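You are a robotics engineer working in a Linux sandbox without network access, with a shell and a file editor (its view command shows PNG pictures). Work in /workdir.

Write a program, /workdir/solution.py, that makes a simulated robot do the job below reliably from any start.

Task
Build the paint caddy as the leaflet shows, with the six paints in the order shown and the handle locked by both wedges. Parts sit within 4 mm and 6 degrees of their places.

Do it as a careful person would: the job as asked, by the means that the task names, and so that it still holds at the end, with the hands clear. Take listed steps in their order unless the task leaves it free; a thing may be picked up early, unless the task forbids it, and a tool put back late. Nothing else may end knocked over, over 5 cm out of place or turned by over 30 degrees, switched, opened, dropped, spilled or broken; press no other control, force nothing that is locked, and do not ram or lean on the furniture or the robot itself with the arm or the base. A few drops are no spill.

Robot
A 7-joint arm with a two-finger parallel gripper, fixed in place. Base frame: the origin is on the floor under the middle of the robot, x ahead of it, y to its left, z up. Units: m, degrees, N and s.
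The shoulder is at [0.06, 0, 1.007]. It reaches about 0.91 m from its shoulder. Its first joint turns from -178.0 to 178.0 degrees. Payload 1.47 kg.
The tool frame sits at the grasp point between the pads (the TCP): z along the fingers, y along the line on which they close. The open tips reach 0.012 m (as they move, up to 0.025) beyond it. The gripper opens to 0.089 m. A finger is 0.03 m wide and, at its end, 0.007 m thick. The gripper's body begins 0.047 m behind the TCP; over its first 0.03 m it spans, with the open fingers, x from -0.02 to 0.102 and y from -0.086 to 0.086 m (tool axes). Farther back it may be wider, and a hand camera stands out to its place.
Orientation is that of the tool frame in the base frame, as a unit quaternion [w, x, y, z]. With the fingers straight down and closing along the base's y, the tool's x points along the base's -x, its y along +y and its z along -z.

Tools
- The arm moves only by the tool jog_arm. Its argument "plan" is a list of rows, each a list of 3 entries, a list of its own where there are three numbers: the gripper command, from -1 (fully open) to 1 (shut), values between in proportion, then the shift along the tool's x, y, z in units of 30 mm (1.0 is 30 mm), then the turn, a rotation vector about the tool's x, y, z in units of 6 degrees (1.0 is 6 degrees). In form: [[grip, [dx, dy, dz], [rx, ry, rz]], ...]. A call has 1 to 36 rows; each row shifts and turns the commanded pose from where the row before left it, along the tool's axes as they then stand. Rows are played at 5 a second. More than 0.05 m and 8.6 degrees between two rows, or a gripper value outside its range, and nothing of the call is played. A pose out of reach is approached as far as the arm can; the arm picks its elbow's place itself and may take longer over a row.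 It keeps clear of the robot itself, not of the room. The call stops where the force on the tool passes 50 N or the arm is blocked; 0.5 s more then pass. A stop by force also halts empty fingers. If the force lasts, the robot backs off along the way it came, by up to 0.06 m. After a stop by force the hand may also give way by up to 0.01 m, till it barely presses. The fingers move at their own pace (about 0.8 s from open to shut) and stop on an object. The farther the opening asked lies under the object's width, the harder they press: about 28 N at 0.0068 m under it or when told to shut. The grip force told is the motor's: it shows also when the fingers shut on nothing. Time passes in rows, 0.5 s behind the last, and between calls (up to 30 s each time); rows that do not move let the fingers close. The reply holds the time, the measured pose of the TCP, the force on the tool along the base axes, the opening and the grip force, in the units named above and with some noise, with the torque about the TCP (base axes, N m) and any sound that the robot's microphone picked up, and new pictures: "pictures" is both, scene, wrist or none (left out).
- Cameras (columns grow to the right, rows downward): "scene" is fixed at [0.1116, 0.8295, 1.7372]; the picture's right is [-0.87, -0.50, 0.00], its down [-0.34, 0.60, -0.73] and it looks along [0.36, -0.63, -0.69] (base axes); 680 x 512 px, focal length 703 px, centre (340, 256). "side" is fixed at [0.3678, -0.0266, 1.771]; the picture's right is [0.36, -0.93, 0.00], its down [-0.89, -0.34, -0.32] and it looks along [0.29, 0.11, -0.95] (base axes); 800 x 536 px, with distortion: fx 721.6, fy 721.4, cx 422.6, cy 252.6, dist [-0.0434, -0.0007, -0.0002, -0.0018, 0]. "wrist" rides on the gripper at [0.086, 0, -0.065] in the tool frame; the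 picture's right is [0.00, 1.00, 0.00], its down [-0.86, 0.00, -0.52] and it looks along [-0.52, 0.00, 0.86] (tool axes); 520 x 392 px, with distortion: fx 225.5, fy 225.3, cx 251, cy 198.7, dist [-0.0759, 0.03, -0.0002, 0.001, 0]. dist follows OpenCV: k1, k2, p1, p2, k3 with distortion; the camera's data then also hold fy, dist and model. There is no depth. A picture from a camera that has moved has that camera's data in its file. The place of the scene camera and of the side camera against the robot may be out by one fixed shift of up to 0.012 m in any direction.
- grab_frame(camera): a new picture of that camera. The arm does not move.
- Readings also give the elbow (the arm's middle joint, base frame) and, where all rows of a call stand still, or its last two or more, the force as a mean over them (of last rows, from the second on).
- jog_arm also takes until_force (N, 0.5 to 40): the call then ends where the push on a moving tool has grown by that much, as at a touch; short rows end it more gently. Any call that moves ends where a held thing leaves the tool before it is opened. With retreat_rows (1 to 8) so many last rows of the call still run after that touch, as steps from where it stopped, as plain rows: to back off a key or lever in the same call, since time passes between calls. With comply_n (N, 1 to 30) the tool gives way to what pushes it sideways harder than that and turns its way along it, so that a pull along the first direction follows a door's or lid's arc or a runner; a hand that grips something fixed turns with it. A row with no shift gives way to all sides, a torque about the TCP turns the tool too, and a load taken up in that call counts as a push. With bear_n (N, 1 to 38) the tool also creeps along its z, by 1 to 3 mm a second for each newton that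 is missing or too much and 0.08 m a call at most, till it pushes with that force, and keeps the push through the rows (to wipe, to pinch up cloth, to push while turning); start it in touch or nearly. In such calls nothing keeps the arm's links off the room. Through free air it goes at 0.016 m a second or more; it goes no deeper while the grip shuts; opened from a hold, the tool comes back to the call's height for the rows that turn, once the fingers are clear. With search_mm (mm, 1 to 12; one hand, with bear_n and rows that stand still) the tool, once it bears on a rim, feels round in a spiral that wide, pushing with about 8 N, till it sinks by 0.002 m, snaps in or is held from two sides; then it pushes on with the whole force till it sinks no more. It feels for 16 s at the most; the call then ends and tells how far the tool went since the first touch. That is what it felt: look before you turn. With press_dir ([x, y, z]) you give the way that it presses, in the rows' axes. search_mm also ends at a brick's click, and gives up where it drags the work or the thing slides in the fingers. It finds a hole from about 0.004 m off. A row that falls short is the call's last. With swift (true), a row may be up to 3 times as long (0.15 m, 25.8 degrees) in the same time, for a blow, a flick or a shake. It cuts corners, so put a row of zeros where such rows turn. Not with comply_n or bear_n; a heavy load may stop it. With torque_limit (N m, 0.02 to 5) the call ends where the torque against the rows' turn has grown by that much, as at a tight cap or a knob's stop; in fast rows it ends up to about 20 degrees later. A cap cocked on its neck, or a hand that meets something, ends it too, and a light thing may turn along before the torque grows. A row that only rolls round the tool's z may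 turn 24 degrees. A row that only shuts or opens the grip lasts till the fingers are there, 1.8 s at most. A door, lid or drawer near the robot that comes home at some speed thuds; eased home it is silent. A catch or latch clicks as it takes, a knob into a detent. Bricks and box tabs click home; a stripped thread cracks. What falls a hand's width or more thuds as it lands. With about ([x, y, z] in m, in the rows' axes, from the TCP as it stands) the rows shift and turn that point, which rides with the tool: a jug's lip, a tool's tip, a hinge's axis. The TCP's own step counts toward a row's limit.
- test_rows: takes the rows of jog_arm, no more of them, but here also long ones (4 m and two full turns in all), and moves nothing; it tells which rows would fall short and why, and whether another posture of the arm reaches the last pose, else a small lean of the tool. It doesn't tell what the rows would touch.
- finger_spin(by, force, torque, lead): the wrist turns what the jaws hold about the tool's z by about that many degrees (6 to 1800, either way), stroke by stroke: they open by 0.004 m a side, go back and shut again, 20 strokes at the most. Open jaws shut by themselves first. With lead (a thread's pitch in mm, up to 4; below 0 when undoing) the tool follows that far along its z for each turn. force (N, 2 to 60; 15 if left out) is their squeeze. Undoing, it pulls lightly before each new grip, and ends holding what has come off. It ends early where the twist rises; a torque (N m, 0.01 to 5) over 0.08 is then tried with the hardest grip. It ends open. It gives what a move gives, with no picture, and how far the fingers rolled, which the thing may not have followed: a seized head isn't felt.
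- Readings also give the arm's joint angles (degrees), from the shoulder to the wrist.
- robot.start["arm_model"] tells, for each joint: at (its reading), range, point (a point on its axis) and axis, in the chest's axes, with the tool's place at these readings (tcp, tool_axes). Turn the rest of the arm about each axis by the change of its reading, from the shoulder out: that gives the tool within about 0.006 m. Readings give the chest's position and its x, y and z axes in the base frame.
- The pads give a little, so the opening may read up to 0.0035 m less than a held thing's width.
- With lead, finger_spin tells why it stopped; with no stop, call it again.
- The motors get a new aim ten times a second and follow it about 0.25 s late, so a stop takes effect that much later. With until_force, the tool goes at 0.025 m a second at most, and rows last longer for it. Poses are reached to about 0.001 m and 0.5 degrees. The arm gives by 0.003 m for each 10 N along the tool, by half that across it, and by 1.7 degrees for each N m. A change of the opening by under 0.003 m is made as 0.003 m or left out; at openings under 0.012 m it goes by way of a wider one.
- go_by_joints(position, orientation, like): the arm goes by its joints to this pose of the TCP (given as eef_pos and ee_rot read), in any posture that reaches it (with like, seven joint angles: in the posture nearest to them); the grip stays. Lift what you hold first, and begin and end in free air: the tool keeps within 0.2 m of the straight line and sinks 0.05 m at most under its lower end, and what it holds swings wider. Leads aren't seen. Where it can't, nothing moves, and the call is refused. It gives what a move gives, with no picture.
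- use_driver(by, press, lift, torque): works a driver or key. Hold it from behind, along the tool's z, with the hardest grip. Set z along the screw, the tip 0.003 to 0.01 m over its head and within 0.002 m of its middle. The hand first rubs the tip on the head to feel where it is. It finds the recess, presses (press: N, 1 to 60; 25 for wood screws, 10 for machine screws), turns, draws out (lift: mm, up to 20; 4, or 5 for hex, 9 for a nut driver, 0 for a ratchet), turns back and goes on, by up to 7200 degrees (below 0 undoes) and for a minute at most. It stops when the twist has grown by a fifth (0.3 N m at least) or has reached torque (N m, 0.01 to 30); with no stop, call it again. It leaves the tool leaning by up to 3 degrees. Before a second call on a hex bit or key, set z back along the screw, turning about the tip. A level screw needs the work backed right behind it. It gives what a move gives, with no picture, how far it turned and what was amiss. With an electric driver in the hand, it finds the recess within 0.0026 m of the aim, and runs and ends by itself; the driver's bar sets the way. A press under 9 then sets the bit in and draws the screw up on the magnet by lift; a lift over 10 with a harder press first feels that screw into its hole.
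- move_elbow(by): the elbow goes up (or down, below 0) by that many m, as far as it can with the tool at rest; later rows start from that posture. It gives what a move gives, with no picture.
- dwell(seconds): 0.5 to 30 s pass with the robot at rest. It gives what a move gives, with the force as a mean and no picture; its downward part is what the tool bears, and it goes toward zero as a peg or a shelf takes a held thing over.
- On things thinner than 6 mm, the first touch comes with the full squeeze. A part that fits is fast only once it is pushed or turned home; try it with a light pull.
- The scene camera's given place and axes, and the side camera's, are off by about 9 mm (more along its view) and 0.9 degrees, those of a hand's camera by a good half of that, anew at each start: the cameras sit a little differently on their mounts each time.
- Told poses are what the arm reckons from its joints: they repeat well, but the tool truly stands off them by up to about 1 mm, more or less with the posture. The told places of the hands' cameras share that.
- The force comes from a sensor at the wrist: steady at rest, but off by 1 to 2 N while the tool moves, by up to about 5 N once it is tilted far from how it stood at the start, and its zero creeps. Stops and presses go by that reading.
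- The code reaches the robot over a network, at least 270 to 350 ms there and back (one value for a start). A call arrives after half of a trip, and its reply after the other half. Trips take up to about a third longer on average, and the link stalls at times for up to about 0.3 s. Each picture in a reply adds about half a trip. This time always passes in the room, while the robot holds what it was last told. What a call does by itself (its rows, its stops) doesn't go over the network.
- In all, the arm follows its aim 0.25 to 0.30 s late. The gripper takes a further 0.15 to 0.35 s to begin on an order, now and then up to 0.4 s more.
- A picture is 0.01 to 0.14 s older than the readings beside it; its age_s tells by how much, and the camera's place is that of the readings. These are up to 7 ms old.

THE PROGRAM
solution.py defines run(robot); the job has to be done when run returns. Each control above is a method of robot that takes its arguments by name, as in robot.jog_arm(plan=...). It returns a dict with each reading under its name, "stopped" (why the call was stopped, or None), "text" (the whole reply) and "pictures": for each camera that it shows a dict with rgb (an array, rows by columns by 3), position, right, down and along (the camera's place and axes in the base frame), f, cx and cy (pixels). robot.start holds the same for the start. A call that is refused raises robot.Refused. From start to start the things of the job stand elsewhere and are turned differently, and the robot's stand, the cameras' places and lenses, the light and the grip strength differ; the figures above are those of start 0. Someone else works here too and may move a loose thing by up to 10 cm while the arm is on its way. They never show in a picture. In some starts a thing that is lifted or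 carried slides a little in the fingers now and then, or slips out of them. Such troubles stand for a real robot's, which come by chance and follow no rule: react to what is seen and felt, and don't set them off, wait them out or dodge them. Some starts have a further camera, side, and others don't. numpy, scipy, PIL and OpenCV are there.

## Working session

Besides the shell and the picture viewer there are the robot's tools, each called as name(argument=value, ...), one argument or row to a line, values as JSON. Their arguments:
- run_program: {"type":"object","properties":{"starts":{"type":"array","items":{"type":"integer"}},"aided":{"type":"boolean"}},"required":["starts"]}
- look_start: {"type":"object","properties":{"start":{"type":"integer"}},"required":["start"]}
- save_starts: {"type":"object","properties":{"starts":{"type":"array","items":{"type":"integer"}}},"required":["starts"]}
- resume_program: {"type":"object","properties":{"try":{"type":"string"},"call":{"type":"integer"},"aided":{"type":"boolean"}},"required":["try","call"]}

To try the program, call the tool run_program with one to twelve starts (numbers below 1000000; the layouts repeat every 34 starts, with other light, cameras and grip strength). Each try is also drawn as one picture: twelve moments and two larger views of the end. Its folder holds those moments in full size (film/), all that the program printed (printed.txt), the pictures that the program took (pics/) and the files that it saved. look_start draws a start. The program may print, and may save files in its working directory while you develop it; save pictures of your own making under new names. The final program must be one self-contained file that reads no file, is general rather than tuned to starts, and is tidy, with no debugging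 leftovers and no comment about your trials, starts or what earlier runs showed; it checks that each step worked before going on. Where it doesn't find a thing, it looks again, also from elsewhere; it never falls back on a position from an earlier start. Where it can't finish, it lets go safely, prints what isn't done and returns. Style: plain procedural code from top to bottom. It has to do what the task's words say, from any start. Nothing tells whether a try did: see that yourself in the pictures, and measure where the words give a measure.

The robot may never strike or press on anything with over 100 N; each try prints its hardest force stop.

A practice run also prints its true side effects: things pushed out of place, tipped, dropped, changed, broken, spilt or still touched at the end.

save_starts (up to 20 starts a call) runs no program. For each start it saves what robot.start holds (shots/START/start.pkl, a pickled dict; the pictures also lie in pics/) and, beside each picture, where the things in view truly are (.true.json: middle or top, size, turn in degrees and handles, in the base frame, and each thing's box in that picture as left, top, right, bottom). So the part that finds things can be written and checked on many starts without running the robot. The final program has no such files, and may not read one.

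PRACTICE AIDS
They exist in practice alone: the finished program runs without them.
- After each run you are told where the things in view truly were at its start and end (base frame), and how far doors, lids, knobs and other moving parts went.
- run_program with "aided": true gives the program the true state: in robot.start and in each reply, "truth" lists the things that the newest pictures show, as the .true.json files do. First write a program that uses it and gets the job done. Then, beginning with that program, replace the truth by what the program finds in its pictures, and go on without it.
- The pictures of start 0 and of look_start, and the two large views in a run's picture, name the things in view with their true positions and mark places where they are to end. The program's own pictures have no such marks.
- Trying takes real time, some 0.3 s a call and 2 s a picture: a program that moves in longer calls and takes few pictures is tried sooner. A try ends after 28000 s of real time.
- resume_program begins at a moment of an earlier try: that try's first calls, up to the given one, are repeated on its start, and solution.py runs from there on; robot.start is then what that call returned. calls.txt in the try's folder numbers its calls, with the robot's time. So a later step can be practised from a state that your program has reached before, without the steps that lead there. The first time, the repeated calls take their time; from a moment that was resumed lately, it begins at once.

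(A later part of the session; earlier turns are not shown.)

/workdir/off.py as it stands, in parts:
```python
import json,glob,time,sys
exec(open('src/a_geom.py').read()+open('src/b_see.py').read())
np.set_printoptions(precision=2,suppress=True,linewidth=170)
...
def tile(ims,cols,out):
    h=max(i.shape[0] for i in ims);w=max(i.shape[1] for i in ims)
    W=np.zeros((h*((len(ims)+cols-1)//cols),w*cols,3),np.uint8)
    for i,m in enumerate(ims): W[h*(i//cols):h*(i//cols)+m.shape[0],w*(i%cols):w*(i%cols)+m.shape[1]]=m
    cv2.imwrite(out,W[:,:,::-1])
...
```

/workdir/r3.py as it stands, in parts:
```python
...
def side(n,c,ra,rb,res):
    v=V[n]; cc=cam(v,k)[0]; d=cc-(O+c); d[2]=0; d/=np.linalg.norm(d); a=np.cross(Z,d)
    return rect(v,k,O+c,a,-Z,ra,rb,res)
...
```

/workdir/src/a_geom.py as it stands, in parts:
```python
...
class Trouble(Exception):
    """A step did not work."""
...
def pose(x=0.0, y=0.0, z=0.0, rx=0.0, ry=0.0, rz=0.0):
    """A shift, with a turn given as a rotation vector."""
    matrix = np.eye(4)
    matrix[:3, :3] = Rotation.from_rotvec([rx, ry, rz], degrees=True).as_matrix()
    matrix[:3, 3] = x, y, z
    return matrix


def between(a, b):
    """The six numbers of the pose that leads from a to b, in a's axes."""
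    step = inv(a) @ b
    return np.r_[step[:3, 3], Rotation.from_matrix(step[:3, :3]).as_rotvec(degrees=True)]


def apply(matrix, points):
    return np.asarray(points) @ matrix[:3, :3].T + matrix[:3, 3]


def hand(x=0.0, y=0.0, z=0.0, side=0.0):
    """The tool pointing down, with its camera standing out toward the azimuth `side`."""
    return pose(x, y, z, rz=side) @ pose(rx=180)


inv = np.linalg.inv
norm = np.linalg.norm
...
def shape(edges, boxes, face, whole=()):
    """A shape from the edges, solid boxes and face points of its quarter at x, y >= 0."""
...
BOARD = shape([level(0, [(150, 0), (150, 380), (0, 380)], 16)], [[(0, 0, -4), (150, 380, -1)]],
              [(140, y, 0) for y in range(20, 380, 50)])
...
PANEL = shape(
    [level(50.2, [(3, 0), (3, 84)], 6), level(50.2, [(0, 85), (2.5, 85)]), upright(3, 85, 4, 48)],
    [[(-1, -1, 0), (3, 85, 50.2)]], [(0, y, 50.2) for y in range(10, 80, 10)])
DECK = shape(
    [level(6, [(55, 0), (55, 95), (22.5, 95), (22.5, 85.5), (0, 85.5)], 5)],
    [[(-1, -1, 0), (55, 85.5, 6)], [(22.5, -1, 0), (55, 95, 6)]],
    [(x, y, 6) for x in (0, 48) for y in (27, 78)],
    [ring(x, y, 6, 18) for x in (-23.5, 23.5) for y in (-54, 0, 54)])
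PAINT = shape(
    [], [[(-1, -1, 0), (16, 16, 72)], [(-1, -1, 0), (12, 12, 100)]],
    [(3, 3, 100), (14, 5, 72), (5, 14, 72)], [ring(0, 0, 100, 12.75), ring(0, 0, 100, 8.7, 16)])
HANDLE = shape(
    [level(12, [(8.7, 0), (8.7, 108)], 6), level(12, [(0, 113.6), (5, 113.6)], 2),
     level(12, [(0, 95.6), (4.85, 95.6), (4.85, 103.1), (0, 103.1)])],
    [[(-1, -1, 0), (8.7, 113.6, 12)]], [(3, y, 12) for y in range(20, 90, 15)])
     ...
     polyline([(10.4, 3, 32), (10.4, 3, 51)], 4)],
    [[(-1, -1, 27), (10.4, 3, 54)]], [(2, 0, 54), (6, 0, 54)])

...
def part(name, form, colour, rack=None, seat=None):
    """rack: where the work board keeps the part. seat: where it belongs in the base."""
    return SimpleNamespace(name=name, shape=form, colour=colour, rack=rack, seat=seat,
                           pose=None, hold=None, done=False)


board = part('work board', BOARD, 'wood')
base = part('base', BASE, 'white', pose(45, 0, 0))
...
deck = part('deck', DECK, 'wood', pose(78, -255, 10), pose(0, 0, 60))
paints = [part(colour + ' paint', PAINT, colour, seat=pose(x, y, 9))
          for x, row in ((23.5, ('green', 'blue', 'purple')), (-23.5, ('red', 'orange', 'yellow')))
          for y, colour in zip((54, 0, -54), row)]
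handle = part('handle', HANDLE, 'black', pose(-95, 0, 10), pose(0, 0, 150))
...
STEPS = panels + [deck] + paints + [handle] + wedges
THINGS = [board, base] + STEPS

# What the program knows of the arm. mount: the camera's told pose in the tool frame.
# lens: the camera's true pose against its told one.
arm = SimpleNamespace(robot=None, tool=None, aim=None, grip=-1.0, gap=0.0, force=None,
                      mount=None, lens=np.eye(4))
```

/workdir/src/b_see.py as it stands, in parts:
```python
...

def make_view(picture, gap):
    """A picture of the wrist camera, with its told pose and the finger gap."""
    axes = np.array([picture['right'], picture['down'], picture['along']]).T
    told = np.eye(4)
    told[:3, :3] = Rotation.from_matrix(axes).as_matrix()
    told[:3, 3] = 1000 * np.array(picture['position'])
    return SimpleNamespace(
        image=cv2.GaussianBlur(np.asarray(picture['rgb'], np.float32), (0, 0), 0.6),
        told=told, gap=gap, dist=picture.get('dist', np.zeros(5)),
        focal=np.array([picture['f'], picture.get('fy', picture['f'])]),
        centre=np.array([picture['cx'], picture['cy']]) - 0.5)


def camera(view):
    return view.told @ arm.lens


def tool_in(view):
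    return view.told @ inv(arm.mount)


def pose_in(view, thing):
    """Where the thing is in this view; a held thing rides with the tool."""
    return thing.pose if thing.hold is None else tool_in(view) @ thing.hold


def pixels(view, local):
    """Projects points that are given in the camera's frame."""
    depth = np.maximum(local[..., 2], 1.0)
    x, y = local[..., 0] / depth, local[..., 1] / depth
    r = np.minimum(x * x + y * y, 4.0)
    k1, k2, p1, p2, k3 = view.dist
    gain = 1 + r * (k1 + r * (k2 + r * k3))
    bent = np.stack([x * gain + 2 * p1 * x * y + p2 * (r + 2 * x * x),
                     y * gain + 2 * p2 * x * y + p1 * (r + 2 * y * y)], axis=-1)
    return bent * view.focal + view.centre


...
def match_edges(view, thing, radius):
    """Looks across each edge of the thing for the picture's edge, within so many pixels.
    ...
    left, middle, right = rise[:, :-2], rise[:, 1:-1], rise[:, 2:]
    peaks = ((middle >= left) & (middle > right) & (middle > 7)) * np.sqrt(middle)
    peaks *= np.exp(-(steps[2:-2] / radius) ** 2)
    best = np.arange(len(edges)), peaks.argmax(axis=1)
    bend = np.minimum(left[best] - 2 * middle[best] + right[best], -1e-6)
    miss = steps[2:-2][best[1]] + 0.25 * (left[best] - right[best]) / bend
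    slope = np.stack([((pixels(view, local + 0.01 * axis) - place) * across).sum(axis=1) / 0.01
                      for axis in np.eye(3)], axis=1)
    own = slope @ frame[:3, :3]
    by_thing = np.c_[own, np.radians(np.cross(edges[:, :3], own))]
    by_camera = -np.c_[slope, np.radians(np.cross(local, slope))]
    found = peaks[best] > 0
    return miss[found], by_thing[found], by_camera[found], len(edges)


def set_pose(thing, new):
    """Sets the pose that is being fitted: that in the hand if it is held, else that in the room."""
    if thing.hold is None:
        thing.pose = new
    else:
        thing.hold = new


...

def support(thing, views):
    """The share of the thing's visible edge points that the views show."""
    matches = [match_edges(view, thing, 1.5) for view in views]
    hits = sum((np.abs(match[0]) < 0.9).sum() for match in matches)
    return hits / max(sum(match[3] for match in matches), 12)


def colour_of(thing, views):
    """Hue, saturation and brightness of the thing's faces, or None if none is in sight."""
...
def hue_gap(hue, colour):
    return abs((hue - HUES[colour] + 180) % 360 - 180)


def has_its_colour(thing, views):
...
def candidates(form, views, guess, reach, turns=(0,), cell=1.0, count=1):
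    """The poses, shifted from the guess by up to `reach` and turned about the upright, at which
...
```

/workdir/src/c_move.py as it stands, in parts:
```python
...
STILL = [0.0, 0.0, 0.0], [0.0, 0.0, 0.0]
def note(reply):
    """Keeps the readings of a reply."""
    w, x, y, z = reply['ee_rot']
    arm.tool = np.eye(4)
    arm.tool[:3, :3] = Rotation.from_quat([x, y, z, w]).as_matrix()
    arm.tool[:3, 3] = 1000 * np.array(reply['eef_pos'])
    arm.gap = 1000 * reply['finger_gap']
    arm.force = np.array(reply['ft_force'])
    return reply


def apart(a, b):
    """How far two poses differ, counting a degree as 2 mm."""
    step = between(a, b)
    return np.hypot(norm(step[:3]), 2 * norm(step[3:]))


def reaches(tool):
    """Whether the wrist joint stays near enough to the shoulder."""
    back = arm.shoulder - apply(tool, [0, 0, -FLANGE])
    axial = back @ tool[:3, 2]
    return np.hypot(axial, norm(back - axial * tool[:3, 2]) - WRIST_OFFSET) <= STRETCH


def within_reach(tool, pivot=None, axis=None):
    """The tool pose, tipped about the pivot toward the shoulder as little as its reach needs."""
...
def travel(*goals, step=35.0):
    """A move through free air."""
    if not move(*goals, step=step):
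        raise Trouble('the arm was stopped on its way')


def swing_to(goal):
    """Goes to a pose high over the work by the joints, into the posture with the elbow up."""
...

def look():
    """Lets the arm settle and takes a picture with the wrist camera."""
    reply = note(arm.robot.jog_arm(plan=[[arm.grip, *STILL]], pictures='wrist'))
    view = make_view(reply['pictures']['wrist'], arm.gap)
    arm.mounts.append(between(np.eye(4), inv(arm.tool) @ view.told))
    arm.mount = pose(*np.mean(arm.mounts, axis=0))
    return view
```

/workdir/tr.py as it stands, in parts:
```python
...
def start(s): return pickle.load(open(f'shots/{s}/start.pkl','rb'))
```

```bash
cd /workdir/src && python - <<'E'
import re
a=open('a_geom.py').read()
a=a.replace("[[(-1, -1, 0), (3, 85, 50.2)]], [(0, y, 50.2) for y in range(10, 80, 10)])","[[(-1, -1, 0), (3, 85, 50.2)]], [(0, y, z) for y in range(20, 80, 15) for z in (25, 42)])")
a=a.replace("[(2, 0, 54), (6, 0, 54)])","[(x, 0, z) for x in (2, 6) for z in (35, 45)])")
a=a.replace("""THINGS = [board, base] + STEPS

# What the program knows of the arm. mount: the camera's told pose in the tool frame.
# lens: the camera's true pose against its told one.
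arm = SimpleNamespace(robot=None, tool=None, aim=None, grip=-1.0, gap=0.0, force=None,
                      mount=None, lens=np.eye(4))
""","""THINGS = [board, base] + STEPS
RACKED = [thing for thing in THINGS if thing.rack is not None]
KIT = SimpleNamespace(
    edges=np.vstack([BOARD.edges] + [thing.shape.edges[::3] + np.r_[thing.rack[:3, 3], 0, 0, 0]
                                     for thing in RACKED]),
    boxes=np.vstack([thing.shape.boxes + thing.rack[:3, 3] for thing in RACKED]))

# tool: the measured pose of the TCP. aim: its commanded pose. lens: the camera's pose on the tool.
arm = SimpleNamespace(robot=None, shoulder=None, tool=None, aim=None, grip=-1.0, gap=0.0,
                      lens=None, mounts=[])
""")
open('a_geom.py','w').write(a)
b=open('b_see.py').read()
i=b.index('def make_view'); j=b.index('def pose_in')
b=b[:i]+'''def camera(view):
    return view.tool @ arm.lens


'''+b[j:]
b=b.replace('tool_in(view)','view.tool')
b=b.replace("""    own = slope @ frame[:3, :3]
    by_thing = np.c_[own, np.radians(np.cross(edges[:, :3], own))]
""","""    pivot = frame @ pivot_of(thing)
    own = slope @ pivot[:3, :3]
    by_thing = np.c_[own, np.radians(np.cross(apply(inv(pivot), local), own))]
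""")
i=b.index('def set_pose'); j=b.index('def support')
b=b[:i]+'''def fit(things, views, spread=STANDING, radii=(3, 2, 1.5, 1.5), lens_spread=(1e-6,) * 6):
    """Moves the things, and the camera if asked, until their edges lie on those in the views.

    spread: how far each of the six numbers of a pose is expected to be off."""
    stiffness = np.r_[np.tile(spread, len(things)), lens_spread] ** -2.0
    drift = np.zeros(len(stiffness))
    for radius in radii:
        misses, slopes = [], []
        for index, thing in enumerate(things):
            for view in views:
                miss, by_thing, by_camera, _ = match_edges(view, thing, radius)
                slope = np.zeros((len(miss), len(stiffness)))
                slope[:, 6 * index:6 * index + 6], slope[:, -6:] = by_thing, by_camera
                misses.append(miss)
                slopes.append(slope)
        miss, slope = np.concatenate(misses), np.vstack(slopes)
        step = np.zeros(len(stiffness))
        for _ in range(6):
            weight = 1.5 / (1 + ((miss - slope @ step) / (radius / 4)) ** 2)
            step = np.linalg.solve(slope.T @ (weight[:, None] * slope) + np.diag(stiffness),
                                   slope.T @ (weight * miss) - stiffness * drift)
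        drift += step
        for thing, change in zip(things, step.reshape(-1, 6)):
            if thing.hold is None:
                thing.pose = thing.pose @ pose(*change)
            else:
                thing.hold = PADS @ pose(*change) @ inv(PADS) @ thing.hold
        arm.lens = arm.lens @ pose(*step[-6:])


'''+b[j:]
b=b.replace('''def camera(view):''','''PADS = pose(z=15)                       # where the pads bear on a part, in the tool frame
STANDING = (5, 5, 0.5, 0.1, 0.1, 3)     # how far off a standing part's pose may be
HELD = (1, 1, 0.4, 0.3, 0.3, 0.4)       # the same for a part in the fingers, in the tool's axes


def camera(view):''')
b=b.replace('''def pixels(view, local):''','''def pivot_of(thing):
    """The frame, within the thing, in which the steps of a fit are taken."""
    return np.eye(4) if thing.hold is None else inv(thing.hold) @ PADS


def pixels(view, local):''')
open('b_see.py','w').write(b)
c=open('c_move.py').read()
c=c[:c.index('def look')]+'''def look():
    """Lets the arm settle and takes a picture with the wrist camera."""
    picture = note(arm.robot.jog_arm(plan=[[arm.grip, *STILL]], pictures='wrist'))['pictures']['wrist']
    told = np.eye(4)
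    told[:3, :3] = np.array([picture['right'], picture['down'], picture['along']]).T
    told[:3, 3] = 1000 * np.array(picture['position'])
    # The camera's axes are told more finely than the tool's, so the tool's are taken from them.
    arm.mounts.append(between(arm.tool, told))
    mount = pose(*np.mean(arm.mounts, axis=0))
    arm.tool[:3, :3] = Rotation.from_matrix(told[:3, :3] @ mount[:3, :3].T).as_matrix()
    if arm.lens is None:
        arm.lens = mount
    return SimpleNamespace(
        image=cv2.GaussianBlur(np.asarray(picture['rgb'], np.float32), (0, 0), 0.6),
        tool=arm.tool.copy(), gap=arm.gap, dist=picture.get('dist', np.zeros(5)),
        focal=np.array([picture['f'], picture.get('fy', picture['f'])]),
        centre=np.array([picture['cx'], picture['cy']]) - 0.5)


'''
c=c.replace("    arm.force = np.array(reply['ft_force'])\n","")
open('c_move.py','w').write(c)
E
cat > d_find.py <<'E'
# ---------------------------------------------------------------- finding the parts

SAFE = 250.0    # a height of the TCP over the board at which the hand clears everything


def at_height(tool, height):
    """The tool pose, raised or lowered to a height over the board and kept within reach."""
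    return within_reach(pose(z=board.pose[2, 3] + height - tool[2, 3]) @ tool)


def rise():
    """Goes straight up to the safe height."""
    if arm.aim[2, 3] < board.pose[2, 3] + SAFE - 1:
        travel(within_reach(pose(z=25) @ arm.aim), step=8)
        travel(at_height(arm.aim, SAFE))


def look_from(x, y, side, lean, height=SAFE):
    """A view from over this place on the board, with the hand leaning toward the camera's side."""
    swing_to(within_reach(board.pose @ hand(x, y, height, side) @ pose(ry=lean)))
    return look()


def is_seen(thing, views):
    return support(thing, views) > 0.55 and has_its_colour(thing, views)


def find(thing, views, reach=8):
    """Looks in the views for a thing within `reach` of where it was. Tells whether it is found."""
    last, wide = thing.pose, np.max(reach) > 20
    turns = (0,) if thing.shape is PAINT else range(-90, 90, 3) if wide else (-2, 0, 2)
    guesses = candidates(thing.shape, views, last, reach, turns, 1.5 if wide else 0.7, 8 if wide else 1)
    for _, guess in guesses:
        if any(other is not thing and other.shape is thing.shape and other.pose is not None
               and norm(other.pose[:3, 3] - guess[:3, 3]) < 15 for other in STEPS):
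            continue
        thing.pose = guess
        fit([thing], views)
        if is_seen(thing, views):
            return True
    thing.pose = last
    return False


def search(thing):
    """Looks for a thing that is not where it was: first round that place, then all over."""
    rise()
    x, y = between(board.pose, thing.pose)[:2]
    views = [look_from(min(x, 0), y + shift, side, 20) for shift, side in ((-40, 90), (40, -90))]
    if find(thing, views, 130):
        return
    for y in (-250, 0, 250):
        views = [look_from(x, y, 0, 25, SAFE + 50) for x in (-150, -50)]
        thing.pose[:2, 3] = apply(board.pose, [0, y, 0])[:2]
        if find(thing, views, 260):
            return
    raise Trouble(f'the {thing.name} is not to be seen')


def find_kit():
    """Finds the work board with its racks from high over the table. Gives the views."""
    travel(within_reach(pose(z=200 + arm.shoulder[2] - arm.aim[2, 3]) @ arm.aim))
    low = SimpleNamespace(edges=KIT.edges[KIT.edges[:, 2] < 65])
    for middle in (50, -250, 350):
        views = []
        for y in (middle - 110, middle + 110):
            swing_to(within_reach(hand(*arm.shoulder + [390, y, 200]) @ pose(ry=30)))
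            views.append(look())
        score, guess = max((candidates(low, views, pose(620, middle, z), (260, 320),
                                       range(-20, 21, 2), 4)[0] for z in range(690, 811, 10)),
                           key=lambda candidate: candidate[0])
        if score > 0.4:
            board.pose = guess
            return views
    raise Trouble('the work board is not to be seen')


def survey():
    """Finds all parts, and with them how the camera truly sits on the hand."""
    views = find_kit()
    lens_spread = (6, 6, 6, 0.6, 0.6, 0.6)
    board.shape = KIT
    for place in ((-40, 0, 0, 35, 300), (30, 0, 0, 0), (-20, 60, 90, 0), (-20, 170, 90, 35),
                  (-20, 220, 90, -20), (-20, -60, -90, 0), (-20, -170, -90, 35),
                  (-20, -220, -90, -20)):
        views.append(look_from(*place))
        fit([board], views, (20, 20, 20, 0.001, 0.001, 3), (10, 7, 5, 3), lens_spread)
    board.shape = BOARD
    for thing in RACKED:
        thing.pose = board.pose @ thing.rack
    fit([board] + RACKED, views, (3, 3, 1, 0.02, 0.02, 1), lens_spread=lens_spread)
    if not is_seen(base, views):
        raise Trouble('the base is not to be seen in its jig')
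    bottles = []
    for _, guess in candidates(PAINT, views, board.pose, (260, 480), cell=1.5, count=8):
        bottle = part('bottle', PAINT, None)
        bottle.pose = guess
        fit([bottle], views)
        if support(bottle, views) > 0.55:
            bottles.append((bottle.pose, colour_of(bottle, views)[0]))
    gaps = np.array([[hue_gap(hue, paint.colour) for _, hue in bottles] for paint in paints])
    for row, column in zip(*linear_sum_assignment(gaps)):
        if gaps[row, column] < 25:
            paints[row].pose = bottles[column][0]
    for thing in STEPS:
        if thing.pose is None:
            thing.pose = board.pose.copy()
            search(thing)
        elif not is_seen(thing, views):
            search(thing)


E
cat > e_build.py <<'E'
# ---------------------------------------------------------------- taking and placing

# Sideways steps, in mm, for the tries at an opening.
TRIES = 0.7 * np.array([(0, 0), (0, 0), (1, 0), (-1, 0), (0, 1), (0, -1), (1, 1), (-1, -1),
                        (1, -1), (-1, 1), (2, 0), (-2, 0), (0, 2), (0, -2)])


def take(thing, grasp_for, opening, width):
    """Picks a thing up. grasp_for gives the tool's pose, and the thing's once the fingers shut."""
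    for _ in range(5):
        rise()
        grasp, _ = grasp_for(thing)
        swing_to(at_height(grasp, SAFE))
        set_gap(opening)
        travel(within_reach(pose(z=70) @ grasp))
        if not find(thing, [look()]):
            search(thing)
            continue
        grasp, gripped = grasp_for(thing)
        sway = pose(*(thing.pose[:3, :3] - gripped[:3, :3]) @ apply(inv(gripped) @ grasp, PADS[:3, 3]))
        travel(within_reach(pose(z=35) @ sway @ grasp))
        if not move(within_reach(sway @ grasp), step=3, until_force=4):
            continue
        if support(thing, [look()]) < 0.35:
            continue
        travel(grasp)
        off = between(grasp, arm.tool) * [1, 0, 1, 0, 1, 0]
        set_gap(0)
        if abs(arm.gap - width) > 3:
            set_gap(opening)
            continue
        thing.hold = inv(grasp @ pose(*off)) @ gripped
        travel(within_reach(pose(z=16) @ grasp), step=2)
        return
    raise Trouble(f'the {thing.name} could not be picked up')


def held_at(thing):
    return arm.tool @ thing.hold


def carry(thing, *places, pivot=None, step=25.0, **options):
    """Moves the held thing through these poses, tipped where the reach needs that."""
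    goals = [within_reach(place @ inv(thing.hold), place[:3, 3] if pivot is None else pivot)
             for place in places]
    free = move(*goals, step=step, **options)
    if not free and not options:
        raise Trouble(f'the {thing.name} met something on its way')
    return free


def lifted(place, height):
    """The pose, moved up or down to a height over the board."""
    return pose(z=board.pose[2, 3] + height - place[2, 3]) @ place


def check_hold(thing, view):
    fit([thing], [view], HELD, (5, 3, 2, 1.5))


def refit(hosts, view):
    """Measures the base and the given parts in it afresh; the base can slide in its jig."""
    before = base.pose
    fit([base], [view])
    for thing in STEPS:
        if thing.done:
            thing.pose = base.pose @ inv(before) @ thing.pose
    if hosts:
        fit(hosts, [view])


def let_go(thing, opening):
    thing.pose, thing.hold = held_at(thing), None
    set_gap(opening)


def lower_into(thing, seat, mouth, lead, hosts=()):
    """Finds the opening whose rim the thing meets `mouth` mm over its seat, and goes `lead` in."""
    for dx, dy in TRIES:
        carry(thing, seat() @ pose(z=mouth + 6), step=10)
        view = look()
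        check_hold(thing, view)
        refit(hosts, view)
        line = seat() @ pose(dx, dy, mouth)
        carry(thing, line @ pose(z=3), pivot=line[:3, 3], step=2)
        if carry(thing, line @ pose(z=-lead), pivot=line[:3, 3], step=1, until_force=3):
            return line
    raise Trouble(f'the {thing.name} does not go in')


def press_home(thing, seat, pivot, force=4):
    """Lowers the thing until it bears. Gives how far over its seat it then is."""
    if carry(thing, seat @ pose(z=4), pivot=pivot, step=3, until_force=force + 4):
        carry(thing, seat @ pose(z=-3), pivot=pivot, step=1, until_force=force)
    return between(seat, held_at(thing))[2]


def confirm(thing):
    """Looks whether the thing, just let go, sits in its place."""
    travel(within_reach(pose(z=30) @ arm.aim), step=6)
    travel(within_reach(pose(z=40) @ arm.aim))
    view = look()
    refit((), view)
    fit([thing], [view], (3, 3, 3, 1, 1, 2))
    off = between(base.pose @ thing.seat, thing.pose)
    thing.done = is_seen(thing, [view]) and norm(off[:3]) < 3.5 and norm(off[3:5]) < 4
    if not thing.done:
        raise Trouble(f'the {thing.name} does not sit in its place')


# ---------------------------------------------------------------- sides and divider

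def panel_shift(panel):
    """Where along a panel the hand holds it, so that hand and camera fit between the posts."""
    return -26 if panel.seat[0, 3] == 0 else 0


def panel_grasp(panel):
    """Upright if the arm reaches that; else leaning along the panel, and then tipping it too."""
    inward = np.sign(panel.pose[1, 3] - arm.shoulder[1])
    ways = ([(0, 0, panel_shift(panel))] + [(lean, 0, -26 * inward) for lean in range(0, 30, 3)]
            + [(30, tip, -26 * inward) for tip in range(13)])
    for lean, tip, shift in ways:
        gripped = panel.pose @ pose(z=5, ry=-tip) @ pose(z=-5)
        grasp = gripped @ pose(0, shift, 38, rx=lean * inward) @ hand(z=18, side=90)
        if reaches(pose(z=20) @ grasp):
            return grasp, gripped
    raise Trouble(f'the {panel.name} is out of reach')


def regrip_panel(panel):
    """Stands the panel on the board between the fingers and takes it again with an upright hand."""
    spot = board.pose @ pose(-35, 255)
    carry(panel, lifted(held_at(panel), 25), spot @ pose(z=25), spot @ pose(z=8))
    carry(panel, spot @ pose(z=-8), step=1, until_force=3)
    let_go(panel, 13)
    panel.pose = lifted(spot, 0)
    grasp = panel.pose @ hand(0, panel_shift(panel), 56, 90)
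    travel(grasp, step=6)
    off = between(grasp, arm.tool) * [1, 0, 1, 0, 1, 0]
    set_gap(0)
    panel.hold = inv(grasp @ pose(*off)) @ panel.pose
    travel(pose(z=10) @ grasp, step=3)


def fit_panel(panel):
    take(panel, panel_grasp, 28, 6)
    check_hold(panel, look())
    if apart(panel.hold, inv(hand(0, panel_shift(panel), 56, 90))) > 4:
        regrip_panel(panel)

    def seat():
        return base.pose @ panel.seat

    # The divider goes down between the posts turned a little, which leaves room at both ends.
    turn = pose(rz=14 if panel_shift(panel) else 0)
    carry(panel, lifted(held_at(panel), 60), lifted(held_at(panel), 190), lifted(seat() @ turn, 190))
    view = look()
    check_hold(panel, view)
    refit((), view)
    carry(panel, lifted(seat() @ turn, 185))
    if not carry(panel, lifted(seat() @ turn, 68), step=5, until_force=5):
        raise Trouble(f'the {panel.name} met something between the posts')
    line = lower_into(panel, seat, 51, 8)
    press_home(panel, seat(), (line[:3, 3] + seat()[:3, 3]) / 2)
    let_go(panel, 16)
    confirm(panel)


# ---------------------------------------------------------------- deck

def deck_grasp(thing):
    """The fingers go into two holes, across the corner, where the hand fits between the posts."""
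    grasp = thing.pose @ hand(0, 27, 15, 41)
    pivot = apply(grasp, [0, 0, 12])
    return pose(z=-18) @ within_reach(pose(z=18) @ grasp, pivot + [0, 0, 18], -thing.pose[:3, 1]), thing.pose


def fit_deck():
    take(deck, deck_grasp, 66, 49)
    check_hold(deck, look())

    def seat():
        return base.pose @ deck.seat

    carry(deck, lifted(held_at(deck), 190), lifted(seat(), 190))
    line = lower_into(deck, seat, 114, 14)
    press_home(deck, seat(), line[:3, 3])
    let_go(deck, 64)
    confirm(deck)


# ---------------------------------------------------------------- paints

def paint_side(paint):
    """The camera stands out away from the nearer post."""
    return -90 * np.sign(paint.seat[1, 3])


def paint_grasp(paint):
    paint.pose[:3, :3] = base.pose[:3, :3]
    return paint.pose @ hand(z=107, side=paint_side(paint)), paint.pose


def fit_paint(paint):
    take(paint, paint_grasp, 48, 25.5)
    check_hold(paint, look())

    def seat():
        return lifted(deck.pose @ pose(*paint.seat[:2, 3]), 9)

    front = base.pose @ pose(-100, -110, 120)
    carry(paint, lifted(held_at(paint), 120), front, base.pose @ pose(-70, paint.seat[1, 3], 120),
          lifted(seat(), 120))
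    line = lower_into(paint, seat, 57, 9, [deck])
    press_home(paint, seat(), line[:3, 3])
    let_go(paint, 35)
    confirm(paint)


# ---------------------------------------------------------------- handle

PITCH = 8.3     # steep enough to pass over one post, flat enough for the other's window


def handle_grasp(thing):
    return thing.pose @ hand(0, 20, 20, 90), thing.pose


def through_window(along, pitch=0.0, yaw=0.0):
    """The handle's pose with its axis through the left window, its middle so far along it."""
    return base.pose @ pose(0, 90.5, 157, rx=-pitch, rz=yaw) @ pose(0, along, -6)


def fit_handle():
    take(handle, handle_grasp, 36, 18)
    check_hold(handle, look())
    over = pose(z=40) @ through_window(-125, PITCH)
    carry(handle, lifted(held_at(handle), 205), over)
    for dx, dz in TRIES:
        view = look()
        check_hold(handle, view)
        refit((), view)
        shift = pose(dx, 0, dz)
        carry(handle, through_window(-123, PITCH) @ shift, step=4, until_force=4)
        if carry(handle, through_window(-108, PITCH) @ shift, step=1, until_force=3):
            break
        carry(handle, through_window(-124, PITCH), step=3)
    else:
        raise Trouble('the handle does not go into the first window')
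    if not carry(handle, through_window(-59, PITCH), through_window(-59), step=2, until_force=8):
        raise Trouble('the handle jams in the first window')
    for dx, dz in TRIES:
        view = look()
        check_hold(handle, view)
        refit((), view)
        pitch, yaw = np.degrees(np.array([dz, dx]) / 176)
        carry(handle, through_window(-59.5, pitch, yaw), step=2)
        if carry(handle, through_window(-70, pitch, yaw), step=1, until_force=3):
            break
        carry(handle, through_window(-59), step=3)
    else:
        raise Trouble('the handle does not go into the second window')
    carry(handle, through_window(-90.5), step=2, until_force=8)
    view = look()
    check_hold(handle, view)
    refit((), view)
    carry(handle, base.pose @ handle.seat, step=1)
    let_go(handle, 30)
    confirm(handle)


# ---------------------------------------------------------------- wedges

def wedge_grasp(wedge):
    """By the faces of its head, leaning as far as the reach over its slot needs."""
    for lean in range(0, 20):
        hold = pose(z=43, ry=-lean) @ hand(z=24.5)
        if reaches(base.pose @ wedge.seat @ pose(z=48) @ hold):
            return wedge.pose @ hold, wedge.pose
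    raise Trouble(f'the slot of the {wedge.name} is out of reach')


def fit_wedge(wedge):
    take(wedge, wedge_grasp, 26, 6)
    carry(wedge, lifted(held_at(wedge), 40), step=4)
    check_hold(wedge, look())

    def seat():
        x = between(base.pose, handle.pose @ pose(y=wedge.seat[1, 3]))[0]
        return base.pose @ pose(x, between(base.pose, handle.pose)[1]) @ wedge.seat

    carry(wedge, lifted(held_at(wedge), 190), lifted(seat(), 190))
    line = lower_into(wedge, seat, 38, 19, [handle])
    press_home(wedge, seat(), line[:3, 3], 12)
    let_go(wedge, 16)
    confirm(wedge)


# ---------------------------------------------------------------- the job

def build(thing):
    if thing.shape is PANEL:
        fit_panel(thing)
    elif thing.shape is DECK:
        fit_deck()
    elif thing.shape is PAINT:
        fit_paint(thing)
    elif thing.shape is HANDLE:
        fit_handle()
    else:
        fit_wedge(thing)


def begin(robot):
    arm.robot = robot
    arm.shoulder = 1000 * np.add(robot.start['chest position'], robot.start['arm_model']['point'][1])
    note(robot.start)
    arm.aim = arm.tool


def run(robot):
    begin(robot)
    try:
        survey()
        for thing in STEPS:
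            build(thing)
        rise()
    except Trouble as trouble:
        print('Stopped:', trouble)
E
cd /workdir && cat > dev.py <<'E'

# ======== development wrapper
import pickle, time, traceback
np.set_printoptions(precision=2, suppress=True, linewidth=170)
LOG = []; DV = dict(calls=0, last=None, truth={})
def _rel(T):
    o = base.pose if base.pose is not None else np.eye(4)
    return between(o, T)
class Spy:
    def __init__(s, r): s.r = r; s.start = r.start; s.Refused = r.Refused
    def __getattr__(s, n):
        f = getattr(s.r, n)
        def g(**k):
            DV['calls'] += 1
            r = f(**k); DV['last'] = r
            return r
        return g
def _snap():
    return dict(lens=arm.lens, mounts=list(arm.mounts), aim=arm.aim, grip=arm.grip, things={t.name: {k: v for k, v in vars(t).items() if k not in ('shape',)} for t in THINGS})
def _say(*a):
    print('#%d t%.0f' % (DV['calls'], DV['last']['time'] if DV['last'] else 0), *a)
_look, _move, _fit, _build, _set_gap, _run = look, move, fit, build, set_gap, run
def look():
    v = _look(); v.call = DV['calls']
    LOG.append(dict(call=v.call, tool=v.tool, gap=v.gap, dist=v.dist, focal=v.focal, centre=v.centre, before=pickle.dumps(_snap())))
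    if len(LOG) > 1: LOG[-2].setdefault('after', LOG[-1]['before'])
    for t in DV['last'].get('truth', []):
        if 'base' in t['name']: DV['b'] = 1000 * np.array(t['centre'])
    for t in DV['last'].get('truth', []):
        c = 1000 * np.array(t['centre']); key = (t['name'], tuple(c), t['tilt'])
        if key not in DV['truth'] and len(LOG) > 10 and 'b' in DV: _say('   truth', t['name'], c - DV['b'] + [0, 0, 87], t['yaw'], t['tilt'])
        DV['truth'][key] = 1
    return v
def move(*g, **k):
    if LOG: LOG[-1].setdefault('after', pickle.dumps(_snap()))
    ok = _move(*g, **k); r = DV['last']
    if 'until_force' in k or not ok:
        held = [t for t in THINGS if t.hold is not None]
        _say('  move', 'ok  ' if ok else 'STOP', _rel(held_at(held[0]) if held else arm.tool @ pose(rx=180)), 'err', between(arm.aim, arm.tool), 'F', r['ft_force'], r['wrist_torque'], '' if ok or 'as was asked' in r['stopped'] else r['stopped'], r.get('sound', ''))
    return ok
def fit(things, views, *a, **k):
    old = [(t.pose, t.hold) for t in things]
    _fit(things, views, *a, **k)
    if len(views) <= 3:
        for t, (p, h) in zip(things, old):
            d = between(p, t.pose) if h is None else between(np.eye(4), inv(PADS) @ t.hold @ inv(h) @ PADS)
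            _say('  fit', t.name, 'HELD' if h is not None else '', d, 'sup %.2f' % support(t, views), _rel(t.pose) if h is None and t is not base else '')
def set_gap(g):
    _set_gap(g)
    if g == 0: _say('  shut', arm.gap, DV['last']['grip_force'], DV['last']['ft_force'])
def build(t):
    _say('=====', t.name); pickle.dump(_snap(), open('state_%d.pkl' % DV['calls'], 'wb'))
    _build(t)
def run(robot):
    robot = Spy(robot)
    try:
        if RESUME is None: _run(robot)
        else:
            begin(robot); DV['calls'] = RESUME[0]; s = pickle.loads(RESUME[1])
            arm.lens, arm.mounts, arm.aim, arm.grip = s['lens'], s['mounts'], s['aim'], s['grip']
            for t in THINGS: vars(t).update({k: v for k, v in s['things'][t.name].items() if k not in ('seat', 'rack')})
            LOG.extend([{}] * 10)
            for t in [t for t in STEPS if not t.done][:RESUME[2]]: build(t)
            rise()
    except Exception: traceback.print_exc(file=__import__('sys').stdout)
    _say('end'); pickle.dump([l for l in LOG if 'call' in l], open('log.pkl', 'wb'))
E
cat > mk.py <<'E'
import sys,glob
src=''.join(open(f).read() for f in sorted(glob.glob('src/*.py')))
if len(sys.argv)>1 and sys.argv[1]=='final': open('solution.py','w').write(src); sys.exit()
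res='None'
if len(sys.argv)>2: res=repr((int(sys.argv[2]),open(f'runs/{sys.argv[1]}/state_{sys.argv[2]}.pkl','rb').read(),int(sys.argv[3]) if len(sys.argv)>3 else 99))
open('solution.py','w').write(src+open('dev.py').read()+'RESUME='+res+'\n')
E
python mk.py && python -c "import solution"
```

```text
(no output)
```

run_program(
  starts=[3],
  aided=true,
)

```text
start 3: the program ran to its end; ended at 729 s after 359 calls; force stops 0; side effects: caddy handle is still touched; picture: runs/012_start3/film.png
truly, at the start (base frame, m): caddy side middle [0.597, 0.315, 0.774], turned -90.0 degrees; caddy side middle [0.652, 0.315, 0.774], turned -90.0 degrees; caddy divider middle [0.707, 0.315, 0.774], turned -90.0 degrees; bottle deck middle [0.675, -0.195, 0.762], turned -90.0 degrees; sealed red paint middle [0.562, -0.265, 0.799], turned -82.0 degrees; sealed orange paint middle [0.492, -0.125, 0.799], turned -104.0 degrees; sealed yellow paint middle [0.562, -0.195, 0.799], turned -70.0 degrees; sealed green paint middle [0.492, -0.265, 0.799], turned -95.0 degrees; sealed blue paint middle [0.562, -0.125, 0.799], turned -78.0 degrees; sealed purple paint middle [0.492, -0.195, 0.799], turned -108.0 degrees; caddy handle middle [0.502, 0.06, 0.765], turned -90.0 degrees; handle wedge middle [0.507, 0.275, 0.778], turned -90.0 degrees; handle wedge middle [0.507, 0.35, 0.778], turned -90.0 degrees; caddy base middle [0.642, 0.06, 0.836], turned -90.0 degrees; paint caddy work board middle [0.597, 0.06, 0.757], turned -90.0 degrees
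truly, at the end (base frame, m): caddy side middle [0.595, 0.061, 0.783], turned -90.0 degrees; caddy side middle [0.69, 0.061, 0.783], turned -90.0 degrees; caddy divider middle [0.643, 0.06, 0.783], turned -90.0 degrees; bottle deck middle [0.643, 0.061, 0.812], turned -90.0 degrees; sealed red paint middle [0.62, 0.116, 0.808], turned -82.0 degrees; sealed orange paint middle [0.619, 0.061, 0.808], turned -105.0 degrees; sealed yellow paint middle [0.619, 0.008, 0.808], turned -70.0 degrees; sealed green paint middle [0.666, 0.116, 0.808], turned -95.0 degrees; sealed blue paint middle [0.667, 0.061, 0.808], turned -78.0 degrees; sealed purple paint middle [0.666, 0.008, 0.808], turned -108.0 degrees; caddy handle middle [0.642, 0.028, 0.921], turned -90.0 degrees; handle wedge middle [0.507, 0.275, 0.778], turned -90.0 degrees; handle wedge middle [0.507, 0.35, 0.778], turned -90.0 degrees; caddy base middle [0.642, 0.061, 0.836], turned -90.0 degrees; paint caddy work board middle [0.597, 0.06, 0.757], turned -90.0 degrees; paint caddy leaflet middle [0.882, 0.02, 0.873], turned -96.0 degrees
22] err [ 0.34  0.1   0.59 -0.03 -0.1  -0.22] F [0.7, 0.3, -0.8] [-0.05, 0.11, -0.02]  
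#342 t699   move STOP [ -0.33 -26.68 167.65  -8.48  -0.09   0.06] err [ 0.03  0.32  1.14 -0.1  -0.18 -0.05] F [0.8, -0.8, -0.4] [-0.05, 0.06, -0.05]  
#344 t702    truth caddy handle [ -1. -33. 172.] -90.0 9
#344 t702   fit handle HELD [-0.03 -0.   -0.01  0.01 -0.   -0.  ] sup 0.88 
#344 t702   fit base  [ 0.08  0.07 -0.   -0.    0.   -0.01] sup 0.58 
#345 t703   move ok   [  1.01 -31.46 167.33  -8.4   -0.     0.23] err [ 0.88 -0.48  1.41 -0.02 -0.1  -0.23] F [0.6, 0.2, -0.6] [-0.03, 0.11, -0.01]  
#346 t706   move STOP [  1.49 -26.74 166.41  -8.32  -0.09   0.07] err [-0.    0.03  1.63 -0.09 -0.02 -0.06] F [0.6, -0.7, -0.2] [-0.05, 0.07, -0.02]  
#348 t708    truth caddy side [-46.   0.  34.] -90.0 0
#348 t708    truth caddy handle [  0. -33. 172.] -90.0 9
#348 t708   fit handle HELD [ 0.01 -0.01  0.01  0.01  0.01 -0.  ] sup 0.87 
#348 t708   fit base  [-0.36 -0.09  0.    0.   -0.   -0.05] sup 0.58 
#349 t710   move ok   [ -1.68 -32.06 167.31  -8.4   -0.     0.12] err [ 0.29 -0.33  1.52 -0.01 -0.1  -0.12] F [0.7, 0.5, -0.7] [-0.06, 0.11, -0.01]  
#350 t712   move STOP [ -1.51 -26.68 166.95  -8.48  -0.09  -0.04] err [ 0.02 -0.12  1.13 -0.08 -0.18  0.05] F [1.3, -0.9, -0.6] [-0.05, 0.13, -0.06]  
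#352 t715   fit handle HELD [-0.01  0.   -0.01  0.    0.02  0.  ] sup 0.81 
#352 t715   fit base  [ 0.25  0.12 -0.   -0.    0.    0.12] sup 0.58 
#353 t716   move ok   [ -0.17 -31.61 168.86  -8.46  -0.07  -0.  ] err [ 0.53 -0.2   1.34 -0.07 -0.16  0.01] F [0.8, 0.3, -0.7] [-0.04, 0.13, -0.01]  
#354 t720   move STOP [ -0.13 -18.99 168.3   -8.05  -0.15  -0.33] err [ 0.05 -0.05 -0.07 -0.13  0.25  0.34] F [2.6, 0.8, 0.6] [0.11, 0.04, -0.18]  
#356 t723    truth caddy side [-47.   0.  34.] -90.0 0
#356 t723    truth sealed yellow paint [-23. -54.  59.] -70.0 0
#356 t723    truth sealed purple paint [ 24. -53.  59.] -108.0 0
#356 t723    truth caddy handle [ -1. -34. 172.] -90.0 9
#356 t723   fit handle HELD [ 0.03 -0.   -0.05  0.    0.    0.02] sup 0.88 
#356 t723   fit base  [-0.19  0.08  0.   -0.   -0.   -0.14] sup 0.58 
#357 t724   move ok   [ -0.55 -33.25 166.7   -8.46  -0.08   0.03] err [-0.79 -0.59  0.94 -0.08 -0.16 -0.03] F [1.0, 0.2, -0.2] [-0.05, 0.14, 0.0]  
#358 t727   move STOP [ -0.07 -26.69 165.96  -8.62  -0.08  -0.05] err [-0.03 -0.08  0.76 -0.08 -0.32  0.06] F [1.3, -0.5, -0.2] [-0.17, 0.11, -0.04]  
Stopped: the handle does not go into the first window
#359 t729 end
```

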